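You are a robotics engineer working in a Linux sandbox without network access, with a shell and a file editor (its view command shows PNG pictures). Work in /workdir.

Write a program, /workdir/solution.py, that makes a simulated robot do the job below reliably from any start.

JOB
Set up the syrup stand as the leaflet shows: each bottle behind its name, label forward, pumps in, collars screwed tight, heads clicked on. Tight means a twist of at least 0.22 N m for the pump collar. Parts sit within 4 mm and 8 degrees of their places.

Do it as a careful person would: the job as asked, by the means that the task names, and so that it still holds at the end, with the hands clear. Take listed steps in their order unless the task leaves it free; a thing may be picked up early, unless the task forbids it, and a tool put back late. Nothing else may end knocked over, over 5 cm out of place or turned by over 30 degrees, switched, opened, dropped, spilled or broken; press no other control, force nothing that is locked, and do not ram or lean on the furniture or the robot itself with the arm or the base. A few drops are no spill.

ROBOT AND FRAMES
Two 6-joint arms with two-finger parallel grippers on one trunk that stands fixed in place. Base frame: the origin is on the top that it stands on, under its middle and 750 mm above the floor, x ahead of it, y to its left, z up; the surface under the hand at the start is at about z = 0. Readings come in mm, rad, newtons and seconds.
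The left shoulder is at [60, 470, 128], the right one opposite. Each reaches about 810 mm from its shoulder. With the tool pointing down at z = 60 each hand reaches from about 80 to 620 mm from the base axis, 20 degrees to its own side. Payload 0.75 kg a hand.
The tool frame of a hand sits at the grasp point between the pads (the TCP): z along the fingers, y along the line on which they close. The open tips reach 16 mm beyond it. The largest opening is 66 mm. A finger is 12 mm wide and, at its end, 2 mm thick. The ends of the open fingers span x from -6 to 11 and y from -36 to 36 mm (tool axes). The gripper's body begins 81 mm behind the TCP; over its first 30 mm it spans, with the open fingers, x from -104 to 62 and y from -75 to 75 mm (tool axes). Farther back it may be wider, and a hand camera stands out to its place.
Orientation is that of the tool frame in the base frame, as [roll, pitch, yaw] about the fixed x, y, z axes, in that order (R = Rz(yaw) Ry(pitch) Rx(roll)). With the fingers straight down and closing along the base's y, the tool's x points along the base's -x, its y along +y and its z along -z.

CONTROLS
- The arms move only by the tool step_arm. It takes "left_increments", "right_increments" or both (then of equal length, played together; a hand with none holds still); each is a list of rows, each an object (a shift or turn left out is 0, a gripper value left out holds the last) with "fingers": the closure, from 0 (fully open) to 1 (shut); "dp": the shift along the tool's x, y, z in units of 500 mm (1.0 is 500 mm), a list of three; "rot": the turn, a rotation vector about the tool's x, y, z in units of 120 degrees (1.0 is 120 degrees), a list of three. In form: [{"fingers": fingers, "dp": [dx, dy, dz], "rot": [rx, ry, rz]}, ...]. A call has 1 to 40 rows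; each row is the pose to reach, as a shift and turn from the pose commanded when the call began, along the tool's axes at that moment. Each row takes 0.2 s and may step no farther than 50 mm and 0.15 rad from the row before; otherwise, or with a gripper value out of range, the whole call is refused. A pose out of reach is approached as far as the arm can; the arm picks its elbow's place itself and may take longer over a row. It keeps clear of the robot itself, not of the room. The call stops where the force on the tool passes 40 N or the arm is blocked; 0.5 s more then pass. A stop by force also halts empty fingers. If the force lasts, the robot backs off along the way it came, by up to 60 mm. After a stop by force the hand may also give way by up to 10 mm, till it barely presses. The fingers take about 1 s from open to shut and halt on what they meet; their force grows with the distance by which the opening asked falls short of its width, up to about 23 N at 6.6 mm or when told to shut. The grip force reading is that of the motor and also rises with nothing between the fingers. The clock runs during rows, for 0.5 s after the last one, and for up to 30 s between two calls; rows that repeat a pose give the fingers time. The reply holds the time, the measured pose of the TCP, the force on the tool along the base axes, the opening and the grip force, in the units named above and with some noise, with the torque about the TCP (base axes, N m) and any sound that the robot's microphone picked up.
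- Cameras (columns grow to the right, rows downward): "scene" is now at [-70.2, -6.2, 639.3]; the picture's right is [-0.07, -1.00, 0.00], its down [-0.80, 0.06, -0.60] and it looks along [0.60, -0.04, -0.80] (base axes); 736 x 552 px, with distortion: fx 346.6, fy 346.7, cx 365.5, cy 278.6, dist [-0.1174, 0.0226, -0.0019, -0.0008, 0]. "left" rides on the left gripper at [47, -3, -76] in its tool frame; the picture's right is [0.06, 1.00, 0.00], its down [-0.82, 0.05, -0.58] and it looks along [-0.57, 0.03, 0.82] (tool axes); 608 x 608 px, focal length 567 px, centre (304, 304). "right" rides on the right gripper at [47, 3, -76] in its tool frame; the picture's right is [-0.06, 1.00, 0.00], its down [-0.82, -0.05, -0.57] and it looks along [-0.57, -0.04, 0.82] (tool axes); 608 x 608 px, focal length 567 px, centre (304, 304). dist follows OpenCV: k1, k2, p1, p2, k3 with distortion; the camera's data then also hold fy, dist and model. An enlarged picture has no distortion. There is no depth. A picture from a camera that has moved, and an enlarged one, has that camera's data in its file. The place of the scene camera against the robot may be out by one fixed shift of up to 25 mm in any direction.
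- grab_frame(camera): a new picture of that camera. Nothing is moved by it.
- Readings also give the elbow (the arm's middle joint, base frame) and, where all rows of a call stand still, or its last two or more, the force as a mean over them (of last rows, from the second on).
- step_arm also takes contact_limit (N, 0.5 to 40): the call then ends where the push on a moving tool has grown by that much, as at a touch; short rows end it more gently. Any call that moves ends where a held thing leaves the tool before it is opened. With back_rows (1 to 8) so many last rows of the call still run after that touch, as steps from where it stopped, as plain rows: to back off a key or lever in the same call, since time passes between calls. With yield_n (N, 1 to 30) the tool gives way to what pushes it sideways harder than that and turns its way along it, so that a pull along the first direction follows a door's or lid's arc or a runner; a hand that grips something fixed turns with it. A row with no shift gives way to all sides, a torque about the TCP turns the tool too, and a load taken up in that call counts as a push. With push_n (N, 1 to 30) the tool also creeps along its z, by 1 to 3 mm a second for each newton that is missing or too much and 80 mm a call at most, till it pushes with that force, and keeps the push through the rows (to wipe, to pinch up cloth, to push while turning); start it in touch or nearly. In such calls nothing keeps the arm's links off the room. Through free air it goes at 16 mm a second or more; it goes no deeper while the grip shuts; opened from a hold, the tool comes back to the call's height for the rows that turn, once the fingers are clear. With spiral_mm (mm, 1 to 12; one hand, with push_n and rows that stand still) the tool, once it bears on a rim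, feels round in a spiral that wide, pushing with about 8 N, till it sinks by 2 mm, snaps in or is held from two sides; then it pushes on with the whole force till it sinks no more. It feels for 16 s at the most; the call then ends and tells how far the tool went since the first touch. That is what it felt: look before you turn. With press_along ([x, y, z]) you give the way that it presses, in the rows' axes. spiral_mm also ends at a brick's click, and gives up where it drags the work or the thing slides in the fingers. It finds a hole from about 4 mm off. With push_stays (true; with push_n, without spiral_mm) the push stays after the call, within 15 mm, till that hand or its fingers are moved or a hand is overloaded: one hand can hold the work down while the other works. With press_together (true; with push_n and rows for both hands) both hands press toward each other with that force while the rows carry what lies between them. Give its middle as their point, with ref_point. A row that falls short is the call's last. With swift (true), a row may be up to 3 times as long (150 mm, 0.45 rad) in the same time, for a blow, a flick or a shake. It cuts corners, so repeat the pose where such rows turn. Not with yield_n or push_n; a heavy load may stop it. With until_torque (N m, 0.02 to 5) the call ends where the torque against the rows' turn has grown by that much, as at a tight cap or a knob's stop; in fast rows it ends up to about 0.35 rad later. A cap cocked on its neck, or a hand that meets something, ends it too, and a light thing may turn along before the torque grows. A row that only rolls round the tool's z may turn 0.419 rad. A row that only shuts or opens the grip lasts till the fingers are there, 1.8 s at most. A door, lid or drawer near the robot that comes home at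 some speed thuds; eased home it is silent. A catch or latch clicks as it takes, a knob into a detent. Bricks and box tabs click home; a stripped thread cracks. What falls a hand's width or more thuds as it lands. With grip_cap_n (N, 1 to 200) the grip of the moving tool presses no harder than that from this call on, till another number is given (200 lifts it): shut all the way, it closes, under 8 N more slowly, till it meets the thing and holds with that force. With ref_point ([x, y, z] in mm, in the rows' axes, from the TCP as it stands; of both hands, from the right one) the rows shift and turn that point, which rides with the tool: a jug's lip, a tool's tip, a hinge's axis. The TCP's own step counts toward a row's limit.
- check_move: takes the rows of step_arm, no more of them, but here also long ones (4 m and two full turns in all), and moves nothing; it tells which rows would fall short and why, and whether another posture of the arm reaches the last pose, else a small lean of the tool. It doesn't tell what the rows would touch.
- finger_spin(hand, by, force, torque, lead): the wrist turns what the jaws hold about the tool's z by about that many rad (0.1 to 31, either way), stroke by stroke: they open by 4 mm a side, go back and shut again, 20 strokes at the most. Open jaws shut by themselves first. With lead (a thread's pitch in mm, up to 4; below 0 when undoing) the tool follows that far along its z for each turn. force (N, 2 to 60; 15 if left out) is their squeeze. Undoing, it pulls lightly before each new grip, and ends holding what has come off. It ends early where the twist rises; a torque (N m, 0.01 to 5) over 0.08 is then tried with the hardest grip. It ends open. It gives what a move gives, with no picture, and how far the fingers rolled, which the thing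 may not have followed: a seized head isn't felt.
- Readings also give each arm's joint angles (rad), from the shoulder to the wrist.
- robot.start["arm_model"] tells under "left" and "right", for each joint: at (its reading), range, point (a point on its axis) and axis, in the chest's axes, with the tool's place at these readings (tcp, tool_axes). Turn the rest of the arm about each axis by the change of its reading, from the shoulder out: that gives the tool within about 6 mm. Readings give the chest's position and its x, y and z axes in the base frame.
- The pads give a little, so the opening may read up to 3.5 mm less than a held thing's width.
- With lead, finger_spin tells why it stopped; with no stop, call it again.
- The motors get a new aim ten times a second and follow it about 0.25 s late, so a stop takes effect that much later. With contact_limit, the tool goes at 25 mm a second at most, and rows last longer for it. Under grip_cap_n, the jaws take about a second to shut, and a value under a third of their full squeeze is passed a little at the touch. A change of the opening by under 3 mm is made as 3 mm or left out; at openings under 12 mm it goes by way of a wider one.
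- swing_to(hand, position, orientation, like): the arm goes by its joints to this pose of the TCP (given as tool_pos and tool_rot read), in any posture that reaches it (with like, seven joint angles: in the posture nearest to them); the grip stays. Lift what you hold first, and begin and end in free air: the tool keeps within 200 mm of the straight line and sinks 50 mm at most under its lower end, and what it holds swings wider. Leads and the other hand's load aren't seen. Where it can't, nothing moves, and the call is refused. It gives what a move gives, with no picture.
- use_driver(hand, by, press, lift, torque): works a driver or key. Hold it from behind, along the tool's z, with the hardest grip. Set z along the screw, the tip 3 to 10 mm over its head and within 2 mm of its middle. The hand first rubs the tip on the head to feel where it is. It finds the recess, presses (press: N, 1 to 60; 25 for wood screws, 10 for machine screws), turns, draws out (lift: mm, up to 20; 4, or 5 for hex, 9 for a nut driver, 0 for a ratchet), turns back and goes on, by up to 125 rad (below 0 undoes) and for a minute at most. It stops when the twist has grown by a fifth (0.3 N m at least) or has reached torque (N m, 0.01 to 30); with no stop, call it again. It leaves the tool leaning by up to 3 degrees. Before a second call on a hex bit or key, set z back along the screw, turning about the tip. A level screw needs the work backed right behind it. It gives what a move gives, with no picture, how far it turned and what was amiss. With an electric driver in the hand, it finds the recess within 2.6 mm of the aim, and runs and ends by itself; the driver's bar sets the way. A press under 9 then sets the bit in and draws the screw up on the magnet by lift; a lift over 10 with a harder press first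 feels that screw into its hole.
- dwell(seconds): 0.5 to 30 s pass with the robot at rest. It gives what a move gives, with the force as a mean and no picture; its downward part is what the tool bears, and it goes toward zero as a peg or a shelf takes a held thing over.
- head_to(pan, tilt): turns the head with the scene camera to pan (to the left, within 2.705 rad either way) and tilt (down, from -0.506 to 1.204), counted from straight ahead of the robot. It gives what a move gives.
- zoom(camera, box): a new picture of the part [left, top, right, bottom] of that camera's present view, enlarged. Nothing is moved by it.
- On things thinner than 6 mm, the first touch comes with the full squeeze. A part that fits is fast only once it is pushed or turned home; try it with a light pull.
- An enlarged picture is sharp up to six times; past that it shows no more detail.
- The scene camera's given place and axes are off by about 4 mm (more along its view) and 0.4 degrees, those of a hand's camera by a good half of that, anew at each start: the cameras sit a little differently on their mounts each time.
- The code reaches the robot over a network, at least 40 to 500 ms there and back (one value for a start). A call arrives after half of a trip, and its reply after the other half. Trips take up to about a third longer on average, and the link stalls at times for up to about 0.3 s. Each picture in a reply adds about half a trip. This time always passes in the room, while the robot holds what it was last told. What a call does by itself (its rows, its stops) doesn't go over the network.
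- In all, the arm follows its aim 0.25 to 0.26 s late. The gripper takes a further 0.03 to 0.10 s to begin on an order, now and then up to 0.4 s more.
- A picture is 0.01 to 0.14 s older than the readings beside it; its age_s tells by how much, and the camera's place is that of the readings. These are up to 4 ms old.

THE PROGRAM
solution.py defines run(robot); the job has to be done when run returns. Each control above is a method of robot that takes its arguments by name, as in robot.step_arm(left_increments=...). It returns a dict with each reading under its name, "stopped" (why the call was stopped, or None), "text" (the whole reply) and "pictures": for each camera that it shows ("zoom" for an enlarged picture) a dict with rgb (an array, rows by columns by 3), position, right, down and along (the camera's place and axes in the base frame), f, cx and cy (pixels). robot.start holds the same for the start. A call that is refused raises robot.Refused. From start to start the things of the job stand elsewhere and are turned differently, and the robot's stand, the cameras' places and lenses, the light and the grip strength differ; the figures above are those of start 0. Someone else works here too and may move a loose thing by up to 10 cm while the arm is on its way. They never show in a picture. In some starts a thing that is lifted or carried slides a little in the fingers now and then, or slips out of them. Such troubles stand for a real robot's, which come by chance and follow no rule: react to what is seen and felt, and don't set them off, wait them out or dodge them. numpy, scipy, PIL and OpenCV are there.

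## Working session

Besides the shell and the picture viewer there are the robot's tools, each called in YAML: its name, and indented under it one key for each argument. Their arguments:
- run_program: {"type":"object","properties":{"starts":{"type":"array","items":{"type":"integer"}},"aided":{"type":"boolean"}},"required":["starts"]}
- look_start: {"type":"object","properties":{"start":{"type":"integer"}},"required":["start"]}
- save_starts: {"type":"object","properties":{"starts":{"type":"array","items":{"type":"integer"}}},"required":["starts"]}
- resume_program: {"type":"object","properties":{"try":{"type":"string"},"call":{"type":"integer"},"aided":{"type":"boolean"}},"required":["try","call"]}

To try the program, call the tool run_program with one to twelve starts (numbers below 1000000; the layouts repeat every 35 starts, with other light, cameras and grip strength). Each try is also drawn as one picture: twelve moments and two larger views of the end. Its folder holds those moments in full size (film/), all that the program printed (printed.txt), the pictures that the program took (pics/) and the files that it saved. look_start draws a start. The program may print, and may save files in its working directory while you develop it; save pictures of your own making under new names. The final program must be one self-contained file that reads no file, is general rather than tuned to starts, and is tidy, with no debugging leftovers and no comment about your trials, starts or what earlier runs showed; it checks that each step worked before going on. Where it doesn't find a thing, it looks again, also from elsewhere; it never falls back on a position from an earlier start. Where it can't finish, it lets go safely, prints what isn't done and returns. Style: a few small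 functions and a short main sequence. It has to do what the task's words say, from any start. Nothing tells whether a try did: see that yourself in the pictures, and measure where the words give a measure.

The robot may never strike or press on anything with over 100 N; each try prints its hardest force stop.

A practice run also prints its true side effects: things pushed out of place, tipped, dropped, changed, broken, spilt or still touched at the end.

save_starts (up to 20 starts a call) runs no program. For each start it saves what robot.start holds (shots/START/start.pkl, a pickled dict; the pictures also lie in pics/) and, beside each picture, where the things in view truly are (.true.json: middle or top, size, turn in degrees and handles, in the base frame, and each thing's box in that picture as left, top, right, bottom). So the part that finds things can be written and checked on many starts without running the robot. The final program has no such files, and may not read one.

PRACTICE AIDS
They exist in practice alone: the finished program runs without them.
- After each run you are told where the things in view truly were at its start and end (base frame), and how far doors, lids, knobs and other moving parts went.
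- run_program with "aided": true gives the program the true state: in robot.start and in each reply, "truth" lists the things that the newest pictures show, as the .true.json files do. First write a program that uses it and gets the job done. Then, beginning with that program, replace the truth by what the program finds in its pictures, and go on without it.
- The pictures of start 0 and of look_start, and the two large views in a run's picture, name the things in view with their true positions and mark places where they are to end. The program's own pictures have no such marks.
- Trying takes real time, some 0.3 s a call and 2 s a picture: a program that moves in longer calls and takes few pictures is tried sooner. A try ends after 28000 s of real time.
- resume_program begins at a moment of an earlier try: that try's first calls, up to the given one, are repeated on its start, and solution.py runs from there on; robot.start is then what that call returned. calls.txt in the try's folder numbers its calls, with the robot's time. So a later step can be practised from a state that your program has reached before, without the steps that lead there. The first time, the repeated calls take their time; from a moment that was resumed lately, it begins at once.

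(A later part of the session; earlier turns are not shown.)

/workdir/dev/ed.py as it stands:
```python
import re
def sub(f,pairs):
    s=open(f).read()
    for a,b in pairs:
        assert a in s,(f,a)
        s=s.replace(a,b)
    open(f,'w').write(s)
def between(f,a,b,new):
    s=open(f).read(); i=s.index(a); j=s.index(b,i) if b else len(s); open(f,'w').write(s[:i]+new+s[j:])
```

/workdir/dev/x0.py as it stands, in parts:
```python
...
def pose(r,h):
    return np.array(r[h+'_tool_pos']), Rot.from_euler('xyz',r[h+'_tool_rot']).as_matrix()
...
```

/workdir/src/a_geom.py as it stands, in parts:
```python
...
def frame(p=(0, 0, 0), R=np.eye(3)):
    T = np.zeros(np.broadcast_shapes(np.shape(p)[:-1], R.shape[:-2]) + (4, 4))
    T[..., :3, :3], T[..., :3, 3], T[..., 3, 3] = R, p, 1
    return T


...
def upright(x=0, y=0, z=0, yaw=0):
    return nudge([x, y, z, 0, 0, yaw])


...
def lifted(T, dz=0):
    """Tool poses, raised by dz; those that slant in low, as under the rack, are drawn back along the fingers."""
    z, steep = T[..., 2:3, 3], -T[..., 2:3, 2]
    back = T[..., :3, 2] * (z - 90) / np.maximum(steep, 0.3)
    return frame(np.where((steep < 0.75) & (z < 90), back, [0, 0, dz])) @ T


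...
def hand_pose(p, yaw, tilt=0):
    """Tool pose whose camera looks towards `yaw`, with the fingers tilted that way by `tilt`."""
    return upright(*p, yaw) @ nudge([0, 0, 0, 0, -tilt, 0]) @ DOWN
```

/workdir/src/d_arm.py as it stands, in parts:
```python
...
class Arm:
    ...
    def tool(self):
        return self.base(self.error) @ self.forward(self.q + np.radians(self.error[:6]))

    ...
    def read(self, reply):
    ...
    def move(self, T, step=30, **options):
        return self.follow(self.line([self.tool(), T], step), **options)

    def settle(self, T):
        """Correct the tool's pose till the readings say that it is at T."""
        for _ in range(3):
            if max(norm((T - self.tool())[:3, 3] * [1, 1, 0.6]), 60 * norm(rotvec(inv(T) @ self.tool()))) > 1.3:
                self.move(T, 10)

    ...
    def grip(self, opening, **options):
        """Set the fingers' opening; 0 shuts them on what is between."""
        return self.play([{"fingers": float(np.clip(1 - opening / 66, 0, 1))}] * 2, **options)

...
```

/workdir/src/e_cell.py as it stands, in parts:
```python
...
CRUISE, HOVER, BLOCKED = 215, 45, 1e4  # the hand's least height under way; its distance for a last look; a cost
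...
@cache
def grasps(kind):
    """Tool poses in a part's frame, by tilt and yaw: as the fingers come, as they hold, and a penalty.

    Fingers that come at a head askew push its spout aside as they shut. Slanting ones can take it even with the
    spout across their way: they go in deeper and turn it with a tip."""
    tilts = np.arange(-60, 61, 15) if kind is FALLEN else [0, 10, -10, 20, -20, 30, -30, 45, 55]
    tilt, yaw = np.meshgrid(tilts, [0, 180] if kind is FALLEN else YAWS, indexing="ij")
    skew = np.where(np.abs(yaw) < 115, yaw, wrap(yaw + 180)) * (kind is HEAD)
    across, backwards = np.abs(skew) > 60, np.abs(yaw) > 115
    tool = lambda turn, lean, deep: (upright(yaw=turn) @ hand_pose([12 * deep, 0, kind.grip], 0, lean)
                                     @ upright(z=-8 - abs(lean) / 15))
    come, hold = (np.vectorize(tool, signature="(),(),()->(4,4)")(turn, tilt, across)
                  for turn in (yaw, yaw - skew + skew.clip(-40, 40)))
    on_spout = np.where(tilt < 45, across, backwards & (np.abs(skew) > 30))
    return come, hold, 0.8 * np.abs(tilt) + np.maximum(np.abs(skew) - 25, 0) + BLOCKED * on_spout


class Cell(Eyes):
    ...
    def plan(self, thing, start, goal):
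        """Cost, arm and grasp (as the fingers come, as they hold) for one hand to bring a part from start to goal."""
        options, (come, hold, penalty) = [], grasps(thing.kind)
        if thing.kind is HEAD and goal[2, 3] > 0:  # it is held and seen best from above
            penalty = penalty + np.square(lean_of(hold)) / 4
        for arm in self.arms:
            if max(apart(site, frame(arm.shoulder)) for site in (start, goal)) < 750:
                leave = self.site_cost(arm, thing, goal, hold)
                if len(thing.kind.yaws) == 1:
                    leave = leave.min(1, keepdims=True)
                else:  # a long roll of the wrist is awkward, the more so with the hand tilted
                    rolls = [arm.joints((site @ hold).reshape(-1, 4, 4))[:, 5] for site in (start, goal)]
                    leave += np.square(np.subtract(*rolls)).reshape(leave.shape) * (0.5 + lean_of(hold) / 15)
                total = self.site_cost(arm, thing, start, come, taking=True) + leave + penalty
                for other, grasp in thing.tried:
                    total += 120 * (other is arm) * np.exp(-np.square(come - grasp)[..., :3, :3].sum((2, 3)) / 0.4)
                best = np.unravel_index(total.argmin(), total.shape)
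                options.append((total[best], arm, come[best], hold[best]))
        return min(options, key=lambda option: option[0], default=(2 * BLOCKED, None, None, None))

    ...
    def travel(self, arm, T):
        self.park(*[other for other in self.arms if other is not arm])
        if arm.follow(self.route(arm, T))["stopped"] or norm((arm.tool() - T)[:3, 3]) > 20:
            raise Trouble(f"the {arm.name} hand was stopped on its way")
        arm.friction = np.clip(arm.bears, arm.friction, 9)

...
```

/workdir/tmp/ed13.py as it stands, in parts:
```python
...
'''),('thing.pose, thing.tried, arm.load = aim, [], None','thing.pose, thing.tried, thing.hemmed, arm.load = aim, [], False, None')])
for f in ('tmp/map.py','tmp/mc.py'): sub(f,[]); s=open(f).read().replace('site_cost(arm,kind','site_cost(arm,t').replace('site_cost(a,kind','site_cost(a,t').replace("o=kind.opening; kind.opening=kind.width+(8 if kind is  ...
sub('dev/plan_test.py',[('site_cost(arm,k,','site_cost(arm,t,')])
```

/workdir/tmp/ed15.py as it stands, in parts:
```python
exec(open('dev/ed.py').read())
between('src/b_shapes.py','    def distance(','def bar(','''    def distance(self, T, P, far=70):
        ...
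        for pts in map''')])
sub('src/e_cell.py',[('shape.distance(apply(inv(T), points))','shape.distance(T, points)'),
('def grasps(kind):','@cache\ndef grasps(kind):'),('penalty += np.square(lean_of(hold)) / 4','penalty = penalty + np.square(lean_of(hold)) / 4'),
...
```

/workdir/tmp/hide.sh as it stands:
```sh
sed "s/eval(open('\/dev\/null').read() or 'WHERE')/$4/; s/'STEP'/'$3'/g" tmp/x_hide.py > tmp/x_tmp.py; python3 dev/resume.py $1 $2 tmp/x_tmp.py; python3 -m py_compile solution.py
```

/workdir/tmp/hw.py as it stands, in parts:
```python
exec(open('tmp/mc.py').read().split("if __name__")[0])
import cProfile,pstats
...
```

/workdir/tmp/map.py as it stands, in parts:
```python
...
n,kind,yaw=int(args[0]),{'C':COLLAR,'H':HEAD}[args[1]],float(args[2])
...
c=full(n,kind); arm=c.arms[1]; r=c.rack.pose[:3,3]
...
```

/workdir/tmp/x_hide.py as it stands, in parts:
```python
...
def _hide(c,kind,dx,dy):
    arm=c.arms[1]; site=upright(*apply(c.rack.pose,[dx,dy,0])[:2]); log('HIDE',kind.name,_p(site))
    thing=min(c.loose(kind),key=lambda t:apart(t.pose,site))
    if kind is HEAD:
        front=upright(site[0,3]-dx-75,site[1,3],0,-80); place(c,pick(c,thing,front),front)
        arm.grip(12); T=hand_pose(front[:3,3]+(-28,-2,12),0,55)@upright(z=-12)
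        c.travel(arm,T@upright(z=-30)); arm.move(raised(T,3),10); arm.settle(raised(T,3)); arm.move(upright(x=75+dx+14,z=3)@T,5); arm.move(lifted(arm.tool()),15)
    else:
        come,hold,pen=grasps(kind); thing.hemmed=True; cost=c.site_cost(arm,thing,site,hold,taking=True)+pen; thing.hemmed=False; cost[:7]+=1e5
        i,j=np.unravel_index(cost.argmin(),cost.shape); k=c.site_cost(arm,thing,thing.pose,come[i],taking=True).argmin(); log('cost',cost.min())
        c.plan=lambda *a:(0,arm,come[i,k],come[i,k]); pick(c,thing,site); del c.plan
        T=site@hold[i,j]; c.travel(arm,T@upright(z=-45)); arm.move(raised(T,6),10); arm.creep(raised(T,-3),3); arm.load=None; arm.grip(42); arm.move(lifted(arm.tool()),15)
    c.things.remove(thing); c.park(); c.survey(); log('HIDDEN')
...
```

```bash
cd /workdir && cut -c1-200 runs/047_start243/log.txt | grep -v "FOUND.*\[\]\|track S\|settle" | awk '!/gauge/ || (n++%2==0)' | head -110
```

```text
HIDE head (385.0 -336.1 0.0 yaw 0 lean 0.0)
   #554 t866 PICK head (278.5 -362.5 -0.1 yaw -99 lean 0.0) cost 10158
!! #554 t866 Trying again: a head is out of reach.
== #561 t875 head on 0
   #561 t875 PICK head (278.5 -362.5 -0.1 yaw -99 lean 0.0) cost 44
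   #563 t887 travel right (278.5 -362.5 65.4 yaw 141 tilt 0)
    #564 t887 sight H o002_head (277.9 -361.9 -0.8 yaw -95 lean 0.0) moved [-0.5  0.6 -0.7] [ 0.  -0.   4.2] sup 0.74 ERR [-2.5  0.8 -0.8] yaw 1 TILT 0
     #568 t893 creep 3  off [ 1.6 -1.  14.5] z/F 18.4/3 11.5/17 14.5/-4 lat 1.3 3.0 1.9
!! #568 t893 Trying again: the fingers met something on their way to a head.
== #575 t906 head on -85
   #575 t906 PICK head (277.9 -361.9 -0.8 yaw -95 lean 0.0) cost 62
   #577 t916 travel right (272.6 -369.5 64.5 yaw 55 tilt 10)
    #578 t916 sight H o004_head (278.3 -362.1 -0.9 yaw -96 lean 0.0) moved [ 0.4 -0.2 -0. ] [-0.  -0.  -1.3] sup 0.79 ERR [-2.5 -0.3 -0.9] yaw -1 TILT 0
     #582 t921 creep 3  off [ 0.4 -0.9 -0.3] z/F 17.3/3 9.8/5 -0.3/4 lat 1.8 1.6 1.0
    #583 t921 sight H o005_head (278.8 -362.2 -0.7 yaw -96 lean 0.0) moved [ 0.4 -0.1  0.2] [-0.  -0.  -0.2] sup 0.68 ERR [-2.1 -0.4 -0.7] yaw -1 TILT 0
    #586 t925 gauge H o006_head (278.2 -362.7 40.4 yaw -97 lean 0.3) moved [ 0.5 -0.8  0.6] [-0.4 -0.3 -0.6] sup 0.71 ERR [-2.7  0.1 -0.5] yaw -2 TILT 0
   #586 t925 PICKED head right open 22.4 grip pt [-0.8 -1.   7.9]
   #587 t932 travel right (260.5 -178.3 231.1 yaw -30 tilt 10)
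    #589 t932 gauge H o009_head (265.9 -181.1 207.8 yaw 180 lean 0.6) moved [0. 0. 0.] [0.2 0.3 0.3] sup 0.71 ERR [ 0.4 -0.9 -0. ] yaw -1 TILT 0
    #589 t932 take_aim H o011_collar (257.6 -177.1 131.6 yaw -0 lean 0.0) moved [-0.1 -0.3  0.1] [-0. -0.  0.] sup 0.75 ERR [-0.4 -0.9  1.1] yaw 0 TILT 0
    #592 t937 gauge H o012_head (257.9 -176.9 184.8 yaw 179 lean 0.3) moved [-0.1 -0.   0.3] [ 0.2  0.1 -0.3] sup 0.67 ERR [-0.6 -0.4 -0.2] yaw -2 TILT 0
     #598 t943 creep 6  off [0.5 0.7 5.9] z/F 14.2/1 13.4/1 9.1/1 7.7/4 5.9/9 5.9/-1 lat 0.6 1.1 0.1 0.4 0.9
    #599 t943 gauge H o014_head (258.4 -176.9 172.8 yaw 180 lean 0.2) moved [ 0.2 -0.1 -0.3] [-0.  -0.3  0.4] sup 0.67 ERR [-0.  -0.7 -0.1] yaw -1 TILT 0
    #603 t949 sight H o016_head (258.6 -177.5 172.2 yaw 180 lean 0.0) moved [ 1.  -0.4  1.1] [0.  0.  0.1] sup 0.83 ERR [ 0.1 -0.2 -0.8] yaw -1 TILT 0
    #603 t949 sight H o017_head (258.5 -177.4 172.5 yaw 180 lean 0.0) moved [ 0.9 -0.4  1.3] [ 0.  -0.   0.1] sup 0.83 ERR [-0.  -0.1 -0.5] yaw -1 TILT 0
HIDE head (368.1 -307.1 0.0 yaw 0 lean 0.0)
   #603 t949 PICK head (233.0 -320.7 0.1 yaw -99 lean 0.0) cost 36
   #605 t956 travel right (223.3 -304.8 63.6 yaw -59 tilt 20)
    #606 t956 sight H o018_head (232.2 -321.5 -0.1 yaw -94 lean 0.0) moved [-0.8 -0.9 -0.2] [-0.   0.   4.4] sup 0.80 ERR [-3.  -0.8 -0.1] yaw -1 TILT 0
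     #610 t962 creep 3  off [0.5 0.3 0.5] z/F 16.6/3 8.4/4 0.5/4 lat 7.7 3.6 0.5
    #611 t962 sight H o019_head (232.2 -321.5 -0.1 yaw -95 lean 0.0) moved [-0.  0.  0.] [-0.   0.  -0.9] sup 0.68 ERR [-3.3 -0.8 -0.1] yaw -2 TILT 0
    #614 t966 gauge H o020_head (231.8 -322.5 40.2 yaw -100 lean 0.8) moved [-1.  -0.5  0.1] [-0.7  0.1 -5.2] sup 0.78 ERR [-4.1 -0.6 -0.9] yaw -8 TILT 0
   #614 t966 PICKED head right open 23.1 grip pt [ 0.8 -1.   9.5]
   #615 t970 travel right (301.4 -304.8 61.7 yaw -34 tilt 21)
    #616 t970 gauge H o022_head (301.3 -307.7 38.2 yaw -80 lean 0.4) moved [-0.1  0.1  0. ] [0.1 0.  0.3] sup 0.73 ERR [-3.8 -1.7 -0.7] yaw -8 TILT 1
    #619 t973 gauge H o024_head (304.5 -306.2 15.7 yaw -74 lean 0.4) moved [-0.  0.  0.] [ 0.1 -0.   6.2] sup 0.75 ERR [-1.9 -0.9 -0.3] yaw -2 TILT 1
     #627 t982 creep 7  off [-0.7 -1.3  3.6] z/F 14.0/2 11.4/5 9.2/4 6.7/4 4.4/4 3.3/8 3.6/-1 lat 0.5 0.2 0.5 0.3 1.5
    #628 t982 gauge H o026_head (302.5 -308.5 0.2 yaw -80 lean 0.1) moved [-0.3  0.3  0.3] [-0.2  0.4  0.2] sup 0.75 ERR [-2.7 -0.6 -0.8] yaw -1 TILT 0
!! #632 t989 Trying again: there is no free way for the right hand.
== #639 t1002 head on 0
   halfway 52.91 (150.0 -220.0 0.0 yaw -90 lean 0.0)
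   #639 t1002 PICK head (303.1 -307.1 0.0 yaw -80 lean 0.0) cost 100
   #642 t1024 travel right (295.0 -302.4 65.4 yaw 150 tilt 10)
    #643 t1024 sight H o029_head (302.5 -307.5 -0.7 yaw -79 lean 0.0) moved [-0.6 -0.4 -0.7] [-0.  -0.   1.3] sup 0.87 ERR [-2.3  0.5 -0.7] yaw 0 TILT 0
     #647 t1030 creep 3  off [1.1 0.4 0.7] z/F 17.9/4 7.9/3 0.7/3 lat 3.1 1.8 1.2
    #648 t1030 sight H o030_head (302.3 -307.8 -0.6 yaw -78 lean 0.0) moved [-0.2 -0.3  0.1] [ 0.  -0.   0.4] sup 0.83 ERR [-2.4  0.2 -0.6] yaw 1 TILT 0
    #651 t1034 gauge H o031_head (303.6 -308.3 39.9 yaw -63 lean 0.8) moved [ 1.9 -0.1  0.8] [-0.8 -0.6  5.2] sup 0.85 ERR [-1.8  0.3 -0. ] yaw 0 TILT 1
   #651 t1034 PICKED head right open 22.8 grip pt [ 1.4 -1.   8.1]
   #652 t1045 travel right (279.4 -76.4 231.2 yaw 34 tilt 10)
    #654 t1045 gauge H o034_head (279.2 -78.0 208.3 yaw 180 lean 0.9) moved [ 0.1 -0.  -0.2] [0.3 0.3 0. ] sup 0.83 ERR [ 0.7 -0.5  0.2] yaw 1 TILT 1
    #654 t1045 take_aim H o036_collar (258.6 -91.6 131.9 yaw -0 lean 0.0) moved [ 0.1 -0.   0.4] [-0. -0. -0.] sup 0.93 ERR [ 0.6 -0.4  1.4] yaw 0 TILT 0
    #657 t1050 gauge H o037_head (258.1 -91.0 184.7 yaw 179 lean 0.4) moved [-0.1 -0.   0.2] [-0.1 -0.1 -0.1] sup 0.84 ERR [ 0.6 -0.7  0.8] yaw 0 TILT 0
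     #663 t1057 creep 6  off [-0.2 -0.1  5.4] z/F 15.1/2 14.4/2 11.2/3 9.0/4 5.4/9 5.4/7 lat 0.6 0.9 1.2 0.4 0.3
    #664 t1057 gauge H o039_head (258.0 -91.3 172.2 yaw 180 lean 0.2) moved [ 0.1 -0.  -0.1] [0.1 0.1 0. ] sup 0.85 ERR [ 0.5 -1.1  0.2] yaw -0 TILT 0
    #668 t1063 sight H o041_head (258.3 -92.0 171.8 yaw 180 lean 0.1) moved [-0.3 -0.3  0.3] [ 0.  -0.1  0. ] sup 0.90 ERR [ 0.8 -0.7 -0.2] yaw -0 TILT 0
    #668 t1063 sight H o042_head (259.4 -91.5 171.3 yaw 179 lean 3.1) moved [ 0.8  0.1 -0.1] [-1.2  2.9 -0.1] sup 0.89 ERR [ 1.4 -0.4 -1.5] yaw -1 TILT 0
HIDE head (393.0 -317.2 0.0 yaw 0 lean 0.0)
   #668 t1063 PICK head (157.0 -383.9 0.0 yaw -70 lean 0.0) cost 11086
!! #668 t1063 Trying again: a head is out of reach.
== #672 t1069 head on 85
   halfway 101.02 (150.0 -260.0 0.0 yaw 180 lean 0.0)
   #672 t1069 PICK head (157.0 -383.9 0.0 yaw -70 lean 0.0) cost 43
   #674 t1089 travel right (161.9 -356.8 60.2 yaw 80 tilt 30)
    #675 t1089 sight H o044_head (157.1 -384.2 -1.0 yaw -71 lean 0.0) moved [ 0.1 -0.3 -1. ] [ 0.  -0.  -0.6] sup 0.95 ERR [-2.5  0.4 -1. ] yaw 0 TILT 0
     #679 t1095 creep 3  off [ 0.4 -0.2 -0.1] z/F 15.2/5 8.4/5 -0.1/5 lat 9.7 4.4 0.5
    #680 t1095 sight H o045_head (157.0 -384.3 -0.9 yaw -71 lean 0.0) moved [-0.1 -0.1  0.1] [ 0.   0.  -0.3] sup 0.91 ERR [-2.6  0.3 -0.9] yaw -0 TILT 0
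    #683 t1098 gauge H o046_head (157.7 -384.3 38.5 yaw -72 lean 0.3) moved [ 1.1 -0.  -0.2] [ 0.2  0.2 -0.6] sup 0.92 ERR [-2.2  0.2 -0.5] yaw -1 TILT 0
   #683 t1098 PICKED head right open 23.1 grip pt [-0.4 -1.1  9.2]
   #684 t1105 travel right (154.3 -261.1 60.6 yaw -29 tilt 30)
    #685 t1105 gauge H o048_head (150.9 -260.9 41.3 yaw -179 lean 0.6) moved [ 0.2 -0.   0.2] [0.  0.3 0.1] sup 0.92 ERR [-1.7  0.1 -0.9] yaw -0 TILT 0
    #688 t1108 gauge H o050_head (150.8 -259.9 13.1 yaw 180 lean 0.2) moved [ 0.1 -0.   0.1] [-0.1  0.1 -0.1] sup 0.92 ERR [-1.7  0.4  0.1] yaw -0 TILT 0
     #695 t1116 creep 7  off [-0.7 -0.5  4.6] z/F 14.1/2 12.3/3 9.9/3 8.3/4 4.8/4 4.0/9 4.6/-3 lat 0.8 1.2 0.4 0.2 0.8
    #696 t1116 gauge H o052_head (149.5 -260.6 0.3 yaw -180 lean 0.0) moved [ 0.1  0.  -0. ] [0.1 0.3 0.2] sup 0.86 ERR [-2.   0.5 -0.7] yaw -1 TILT 0
   #699 t1121 PICK head (150.0 -260.0 0.0 yaw 180 lean 0.0) cost 58
   #701 t1131 travel right (141.2 -263.2 65.4 yaw 20 tilt 10)
    #702 t1131 sight H o054_head (150.4 -260.7 0.9 yaw -179 lean 0.0) moved [ 0.4 -0.7  0.9] [-0.   0.   0.7] sup 0.83 ERR [-1.1  0.3  0.9] yaw -0 TILT 0
     #706 t1136 creep 3  off [ 0.5 -0.6  0.1] z/F 17.6/4 8.5/5 0.1/3 lat 3.6 0.9 0.8
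    #707 t1136 sight H o055_head (150.5 -260.5 0.3 yaw -179 lean 0.0) moved [ 0.2  0.2 -0.6] [-0.  -0.   0.6] sup 0.78 ERR [-1.   0.3  0.3] yaw 0 TILT 0
    #710 t1140 gauge H o056_head (150.7 -261.6 43.1 yaw 179 lean 0.9) moved [ 0.4 -0.8  1. ] [-0.4 -0.  -1.9] sup 0.73 ERR [-0.8 -0.4  0.2] yaw 0 TILT 1
   #710 t1140 PICKED head right open 22.8 grip pt [-0.  -0.9  8.1]
   #711 t1148 travel right (262.6 -5.4 231.5 yaw 21 tilt 10)
    #713 t1148 gauge H o059_head (263.0 -4.2 204.4 yaw 180 lean 0.4) moved [-0.1  0.   0.2] [-0.2 -0.  -0.1] sup 0.76 ERR [ 1.5 -0.9  0.4] yaw 1 TILT 1
    #713 t1148 take_aim H o061_collar (259.5 -7.4 131.6 yaw 45 lean 0.0) moved [ 0.3 -0.7  0.1] [-0. -0. -0.] sup 0.87 ERR [ 1.5 -0.3  1.1] yaw 0 TILT 0
    #716 t1152 gauge H o062_head (259.5 -6.3 184.2 yaw 180 lean 0.1) moved [-0.  -0.   0.1] [-0.  0.  0.] sup 0.74 ERR [ 1.  -1.1  1.2] yaw 1 TILT 0
     #724 t1161 creep 8  off [0.1 0.4 4.9] z/F 14.7/2 11.7/2 9.9/1 8.8/3 8.8/4 6.6/4 4.9/10 4.9/3 lat 0.8 0.3 0.6 0.6 0.5
    #725 t1161 gauge H o064_head (259.2 -7.1 172.1 yaw 179 lean 1.1) moved [-0.3 -0.2  0. ] [ 0.6 -1.3 -0.2] sup 0.77 ERR [ 0.8 -0.7  0.4] yaw 0 TILT 1
    #729 t1167 sight H o066_head (259.6 -6.4 171.6 yaw 179 lean 1.2) moved [0.1 1.1 0.5] [ 0.3 -1.1 -0.5] sup 0.84 ERR [ 1.3  0.1 -0.1] yaw 0 TILT 1
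    #729 t1167 sight H o067_head (259.4 -6.4 171.9 yaw 179 lean 1.4) moved [-0.1  1.   0.8] [ 0.3 -1.3 -0.5] sup 0.83 ERR [1.1 0.1 0.2] yaw 0 TILT 1
END #730 t1173 RSS 186 cpu 60
```

```bash
cd /workdir && cat > tmp/ed16.py <<'E'
exec(open('dev/ed.py').read())
sub('src/e_cell.py',[('def grasps(kind):','def grasps(kind, opening):'),('grasps(thing.kind)','grasps(thing.kind, thing.opening)'),
('''    on_spout = np.where(tilt < 45, across, backwards & (np.abs(skew) > 30))
''','''    overhang = 11 + 0.3 * np.where(backwards, tilt, -tilt)  # of a finger, on the spout's side
    on_spout = opening / 2 * np.cos(np.radians(skew)) - 3.1 < overhang * np.abs(np.sin(np.radians(skew)))
'''),('+ BLOCKED * on_spout','+ BLOCKED * barred'),
('''    return come, hold, 0.8''','''    barred = np.where(across, tilt < 45, on_spout)
    return come, hold, 0.8''')])
for f in ('tmp/map.py','tmp/mc.py','tmp/x_hide.py'): sub(f,[('grasps(kind)','grasps(kind,kind.opening)')])
between('tmp/x_hide.py',"        front=upright","    else:",'''        way=(site-thing.pose)[:3,3]*(1,1,0); u=way/norm(way); c.things.remove(thing)
        arm.grip(12); T=hand_pose(thing.pose[:3,3]*(1,1,0)-26*u+(0,0,15),np.degrees(np.arctan2(u[1],u[0])),55)@upright(z=-12)
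        c.travel(arm,T@upright(z=-40)); arm.move(T,10); arm.settle(T); arm.move(frame(way+12*u)@T,5); arm.move(lifted(arm.tool()),15); c.things.append(thing)
''')
E
python3 tmp/ed16.py; bash tmp/hide.sh runs/041_start243 553 "head on" "[(7,-25),(5,5),(-15,-20)]"
```

```text
(no output)
```

resume_program:
  try: "041_start243"
  call: 553
  aided: true

```text
start 243: the program ran to its end; ended at 1147 s after 142 calls; force stops 0; side effects: none; picture: runs/048_start243/film.png
truly, at the start (base frame, mm): vanilla syrup middle [192.0, 200.0, 66.0], turned -101.0 degrees; dip pump middle [383.0, -255.0, 82.0], turned -90.0 degrees; cherry syrup middle [311.0, 126.0, 66.0], turned -108.0 degrees; dip pump middle [383.0, -310.0, 82.0], turned -90.0 degrees; mint syrup middle [174.0, -28.0, 66.0], turned -87.0 degrees; dip pump middle [383.0, -365.0, 82.0], turned -90.0 degrees; pump collar middle [80.0, -184.0, 10.0], turned -97.0 degrees; pump head middle [170.0, -389.0, 10.0], turned 19.0 degrees; pump collar middle [164.0, -252.0, 10.0], turned -95.0 degrees; pump head middle [239.0, -326.0, 10.0], turned -3.0 degrees; pump collar middle [318.0, -256.0, 10.0], turned -104.0 degrees; pump head middle [284.0, -368.0, 10.0], turned -6.0 degrees; crank middle [391.0, 401.0, 19.0], turned -93.0 degrees; domed thumb nut middle [333.0, 470.0, 10.0], turned -90.0 degrees; mill case middle [313.0, 610.0, 53.0], turned -90.0 degrees; mill leaflet middle [567.0, 610.0, 133.0], turned -90.0 degrees
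truly, at the end (base frame, mm): vanilla syrup middle [263.0, 4.0, 76.0], turned -90.0 degrees; dip pump middle [262.0, -167.0, 100.0], turned -92.0 degrees; cherry syrup middle [263.0, -79.0, 76.0], turned -91.0 degrees; dip pump middle [263.0, -80.0, 100.0], turned 72.0 degrees; mint syrup middle [262.0, -166.0, 76.0], turned -90.0 degrees; dip pump middle [263.0, 4.0, 100.0], turned -89.0 degrees; pump collar middle [263.0, 4.0, 140.0], turned -60.0 degrees; pump head middle [246.0, -167.0, 182.0], turned -90.0 degrees; pump collar middle [263.0, -79.0, 140.0], turned -107.0 degrees; pump head middle [246.0, 5.0, 182.0], turned -91.0 degrees; pump collar middle [262.0, -166.0, 140.0], turned -114.0 degrees; pump head middle [246.0, -79.0, 181.0], turned -92.0 degrees; mill case middle [313.0, 610.0, 53.0], turned -90.0 degrees; domed thumb nut middle [333.0, 470.0, 10.0], turned -90.0 degrees; thumb nut middle [263.0, 470.0, 9.0], turned -90.0 degrees; crank middle [391.0, 401.0, 19.0], turned -93.0 degrees
Trying again: there is no free way for the right hand.
Trying again: there is no free way for the right hand.
Trying again: there is no free way for the right hand.
```

```bash
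cd /workdir && cut -c1-180 runs/048_start243/log.txt | grep -v "FOUND.*\[\]\|track S\|settle" | awk '!/gauge/ || (n++%2==0)' | grep -v "gauge.*\.[0-9] [12][0-9][0-9]\.[0-9] yaw\|take_aim" | head -100
```

```text
HIDE head (385.0 -347.1 0.0 yaw 0 lean 0.0)
!! #555 t867 Trying again: there is no free way for the right hand.
#562 t880 FOUND head [('(278.5 -362.4 -0.1 yaw -100 lean 0.0)', 0.81, 0)]
== #562 t880 head on 0
   #562 t880 PICK head (278.5 -362.4 -0.1 yaw -100 lean 0.0) cost 45
   #564 t904 travel right (278.5 -362.4 65.4 yaw 140 tilt 0)
    #565 t904 sight H o002_head (277.9 -361.7 -0.8 yaw -95 lean 0.0) moved [-0.6  0.7 -0.7] [ 0.  -0.   4.6] sup 0.75 ERR [-2.5  1.  -0.8] yaw 1 TILT 0
     #569 t910 creep 3  off [ 0.1 -0.2  0. ] z/F 18.4/4 8.8/4 0.0/4 lat 0.9 0.7 0.2
    #570 t910 sight H o003_head (277.8 -361.9 -0.6 yaw -94 lean 0.0) moved [-0.1 -0.2  0.2] [ 0.  -0.   0.5] sup 0.74 ERR [-2.5  0.8 -0.6] yaw 2 TILT 0
    #574 t915 gauge H o004_head (279.6 -361.8 40.3 yaw -68 lean 0.3) moved [ 1.6  0.1 -0.3] [-0.1 -0.3  6.6] sup 0.76 ERR [-2.3  0.1 -0.7] yaw 1 TILT 0
   #574 t915 PICKED head right open 22.4 grip pt [ 1.4 -1.   7.5]
   #575 t923 travel right (270.2 -84.0 231.0 yaw 33 tilt 1)
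     #587 t936 creep 7  off [ 0.  -0.1  5. ] z/F 14.8/1 13.9/1 10.8/3 6.9/7 5.6/8 5.2/12 5.0/-1 lat 0.6 0.2 0.1 0.5 0.2
    #592 t941 sight H o014_head (258.6 -91.2 171.7 yaw 179 lean 0.2) moved [0.1 0.3 0.4] [ 0.2  0.1 -0.9] sup 0.88 ERR [ 1.1 -0.6  0.7] yaw 1 TILT 1
    #592 t941 sight H o015_head (258.8 -91.3 171.6 yaw 179 lean 0.8) moved [0.3 0.3 0.3] [ 0.4  0.7 -1. ] sup 0.87 ERR [ 1.2 -0.6  0.4] yaw 1 TILT 1
HIDE head (383.0 -317.1 0.0 yaw 0 lean 0.0)
!! #593 t944 Trying again: there is no free way for the right hand.
#597 t951 FOUND head [('(233.0 -320.6 0.1 yaw -98 lean 0.0)', 0.76, 0)]
== #597 t951 head on 85
   #597 t951 PICK head (233.0 -320.6 0.1 yaw -98 lean 0.0) cost 64
   #599 t974 travel right (234.9 -329.7 65.4 yaw 102 tilt 10)
    #600 t974 sight H o017_head (232.5 -320.6 0.1 yaw -93 lean 0.0) moved [-0.5  0.   0. ] [-0.  -0.   5.7] sup 0.86 ERR [-2.3  0.1  0.1] yaw 0 TILT 0
     #604 t980 creep 3  off [-0.8 -1.2 -0.7] z/F 17.4/4 9.3/4 -0.7/4 lat 2.8 1.7 1.5
    #605 t980 sight H o018_head (232.7 -320.4 -0.3 yaw -93 lean 0.0) moved [ 0.2  0.2 -0.4] [ 0.  -0.   0.3] sup 0.76 ERR [-2.   0.3 -0.3] yaw 0 TILT 0
    #609 t985 gauge H o019_head (233.5 -320.8 42.1 yaw -93 lean 0.3) moved [ 1.2 -0.8  0.5] [-0.  -0.4 -0.4] sup 0.78 ERR [-1.3 -0.   0.2] yaw 1 TILT 0
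   #609 t985 PICKED head right open 22.4 grip pt [ 0.8 -1.   7.8]
   #610 t994 travel right (262.0 -5.7 231.3 yaw 20 tilt 10)
     #623 t1008 creep 7  off [-0.8 -0.1  5.8] z/F 17.5/2 10.3/1 10.5/1 9.5/-2 8.1/5 5.9/10 5.8/-1 lat 1.9 1.9 0.9 1.2 0.8
    #628 t1013 sight H o029_head (259.5 -6.9 172.3 yaw 179 lean 0.4) moved [-0.   0.7  1.1] [-0.3 -0.1 -0.6] sup 0.86 ERR [ 2.  -0.5  0.3] yaw -0 TILT 0
    #628 t1013 sight H o030_head (259.1 -7.0 172.9 yaw 179 lean 0.6) moved [-0.4  0.6  1.8] [-0.5 -0.3 -0.5] sup 0.87 ERR [ 1.7 -0.6  1. ] yaw 0 TILT 0
HIDE head (363.0 -342.1 0.0 yaw 0 lean 0.0)
!! #629 t1015 Trying again: there is no free way for the right hand.
#633 t1024 FOUND head [('(157.0 -383.9 0.0 yaw -70 lean 0.0)', 0.79, 0)]
== #633 t1024 head on -85
   halfway 37.53 (130.0 -260.0 0.0 yaw 180 lean 0.0)
   #633 t1024 PICK head (157.0 -383.9 0.0 yaw -70 lean 0.0) cost 37
   #635 t1053 travel right (161.8 -356.8 60.2 yaw 80 tilt 30)
    #636 t1053 sight H o032_head (156.9 -384.2 -1.1 yaw -71 lean 0.0) moved [-0.  -0.3 -1.1] [ 0.  -0.  -0.6] sup 0.94 ERR [-2.6  0.4 -1.1] yaw 0 TILT 0
     #640 t1059 creep 3  off [-0.1 -0.4  0. ] z/F 15.9/3 8.3/4 0.0/4 lat 8.7 5.7 0.4
    #641 t1059 sight H o033_head (156.8 -383.9 -0.5 yaw -71 lean 0.0) moved [-0.1  0.2  0.6] [ 0.  -0.  -0.4] sup 0.89 ERR [-2.9  0.6 -0.5] yaw -0 TILT 0
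    #646 t1065 gauge H o034_head (155.9 -384.0 39.4 yaw -71 lean 0.1) moved [ 1.1 -0.4 -0. ] [ 0.  -0.2  0.1] sup 0.92 ERR [-1.7 -0.4 -0.7] yaw -0 TILT 0
   #646 t1065 PICKED head right open 23.1 grip pt [ 0.1 -1.1  9.2]
   #647 t1071 travel right (134.6 -261.4 60.3 yaw -29 tilt 30)
    #648 t1071 gauge H o036_head (132.7 -261.0 40.2 yaw -180 lean 0.9) moved [0.3 0.  0.1] [-0.1  0.6  0.1] sup 0.88 ERR [-2.   0.2 -0.1] yaw -1 TILT 1
    #651 t1075 gauge H o038_head (130.2 -260.2 12.9 yaw 180 lean 0.2) moved [ 0.1 -0.   0.1] [ 0.   0.2 -0.1] sup 0.86 ERR [-2.3  0.  -0.1] yaw -1 TILT 0
     #658 t1083 creep 7  off [ 0.1 -0.5  5.5] z/F 14.2/3 12.3/5 10.3/4 7.1/4 4.8/3 3.7/11 5.5/-6 lat 0.4 0.3 0.2 0.3 0.5
    #659 t1083 gauge H o040_head (130.6 -260.6 1.3 yaw -180 lean 0.3) moved [ 0.1 -0.1  0.1] [0.1 0.1 0. ] sup 0.86 ERR [-1.9  0.5 -0.8] yaw -1 TILT 0
   #662 t1088 PICK head (130.0 -260.0 0.0 yaw 180 lean 0.0) cost 0
   #665 t1104 travel right (130.0 -260.0 65.5 yaw -170 tilt 0)
    #666 t1104 sight H o042_head (131.7 -259.6 -0.2 yaw 179 lean 0.0) moved [ 1.7  0.4 -0.2] [-0.   0.  -0.6] sup 0.81 ERR [-1.8  0.7 -0.2] yaw -1 TILT 0
     #670 t1110 creep 3  off [-0.2 -0.   0. ] z/F 18.9/4 8.9/4 0.0/4 lat 1.6 0.4 0.2
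    #671 t1110 sight H o043_head (131.6 -259.3 -0.2 yaw 180 lean 0.0) moved [-0.1  0.3 -0. ] [-0.   0.   0.1] sup 0.73 ERR [-1.9  1.  -0.2] yaw -0 TILT 0
    #675 t1114 gauge H o044_head (131.5 -259.5 41.6 yaw 179 lean 0.3) moved [0.4 1.1 0.4] [0.  0.4 0.3] sup 0.76 ERR [-1.1  0.8 -0.4] yaw -1 TILT 0
   #675 t1114 PICKED head right open 22.1 grip pt [-0.2 -1.   6.5]
   #676 t1120 travel right (243.4 -179.0 230.0 yaw -170 tilt 0)
     #688 t1132 creep 7  off [ 0.4 -0.3  4. ] z/F 16.1/2 13.4/1 10.2/1 6.9/7 4.1/2 4.0/10 4.0/1 lat 0.6 0.5 0.3 0.5 0.5
    #693 t1137 sight H o054_head (256.6 -177.6 171.9 yaw 179 lean 0.3) moved [-0.3 -1.4  0.2] [ 0.1  0.3 -0.2] sup 0.83 ERR [-1.   0.7 -0.2] yaw -1 TILT 0
    #693 t1137 sight H o055_head (256.6 -177.6 171.9 yaw 179 lean 0.3) moved [-0.2 -1.4  0.2] [ 0.1  0.3 -0.2] sup 0.83 ERR [-1.   0.7 -0.2] yaw -1 TILT 0
END #695 t1147 RSS 201 cpu 81
```

```bash
cd /workdir && ls && wc -l src/*.py && cat build.sh && cat tmp/hide.sh && cat tmp/x_hide.py
```

```text
__pycache__
build.sh
dev
old
pics
runs
shots
solution.py
src
start0
tmp
   95 src/a_geom.py
  187 src/b_shapes.py
  157 src/c_fit.py
  165 src/d_arm.py
  389 src/e_cell.py
  405 src/f_job.py
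 1398 total
#!/bin/bash
cd /workdir
if [ "$1" = final ]; then cat src/*.py > solution.py; else cat src/*.py dev/rec.py dev/trace.py > solution.py; fi
python3 -m py_compile solution.py && wc -l solution.py
sed "s/eval(open('\/dev\/null').read() or 'WHERE')/$4/; s/'STEP'/'$3'/g" tmp/x_hide.py > tmp/x_tmp.py; python3 dev/resume.py $1 $2 tmp/x_tmp.py; python3 -m py_compile solution.py

def _shot(c,arm):
    T=arm.tool(); B=hand_balls(arm.opening); P=apply(T,B[:,:3]); v=c.zoom(box(*np.c_[P.min(0)-40,P.max(0)+40].ravel()))
    im=(255*(v.rgb/255.)**.7).astype(np.uint8); Q=apply(inv(v.pose),P)
    for (a,b),q,r in zip(v.pixels(Q),Q,B[:,3]): cv2.circle(im,(int(a),int(b)),int(r*v.f/q[2]),(255,255,0),1,cv2.LINE_AA)
    cv2.imwrite('hand%04d.png'%_ROBOT[0].n,im[...,::-1])
_wrap(_G,'close_in',lambda r,st,c,arm,t,g:lean_of(arm.tool())>40 and _shot(c,arm))
def _hide(c,kind,dx,dy):
    arm=c.arms[1]; site=upright(*apply(c.rack.pose,[dx,dy,0])[:2]); log('HIDE',kind.name,_p(site))
    thing=min(c.loose(kind),key=lambda t:apart(t.pose,site))
    if kind is HEAD:
        way=(site-thing.pose)[:3,3]*(1,1,0); u=way/norm(way); c.things.remove(thing)
        arm.grip(12); T=hand_pose(thing.pose[:3,3]*(1,1,0)-26*u+(0,0,15),np.degrees(np.arctan2(u[1],u[0])),55)@upright(z=-12)
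        c.travel(arm,T@upright(z=-40)); arm.move(T,10); arm.settle(T); arm.move(frame(way+12*u)@T,5); arm.move(lifted(arm.tool()),15); c.things.append(thing)
    else:
        come,hold,pen=grasps(kind,kind.opening); thing.hemmed=True; cost=c.site_cost(arm,thing,site,hold,taking=True)+pen; thing.hemmed=False; cost[:7]+=1e5
        i,j=np.unravel_index(cost.argmin(),cost.shape); k=c.site_cost(arm,thing,thing.pose,come[i],taking=True).argmin(); log('cost',cost.min())
        c.plan=lambda *a:(0,arm,come[i,k],come[i,k]); pick(c,thing,site); del c.plan
        T=site@hold[i,j]; c.travel(arm,T@upright(z=-45)); arm.move(raised(T,6),10); arm.creep(raised(T,-3),3); arm.load=None; arm.grip(42); arm.move(lifted(arm.tool()),15)
    c.things.remove(thing); c.park(); c.survey(); log('HIDDEN')
_WHERE=eval(open('/dev/null').read() or 'WHERE')
def _hider(k,kind):
    f=STEPS[k]
    def g(c,slot):
        if _WHERE and len(c.loose(kind))+c.missing(kind)==len(_WHERE):
            _hide(c,kind,*_WHERE.pop(0)); c.seek(kind); _T[0]=c.rack.pose
        f(c,slot)
    STEPS[k]=g
_T=[None]
def easiest(c,kind,slot): return min(c.seek(kind),key=lambda t:apart(t.pose,c.rack.pose))
for _k in list(STEPS)[list(STEPS).index('STEP')+1:]: del STEPS[_k]
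_hider('STEP',{'collar on':COLLAR,'head on':HEAD}['STEP'])
```

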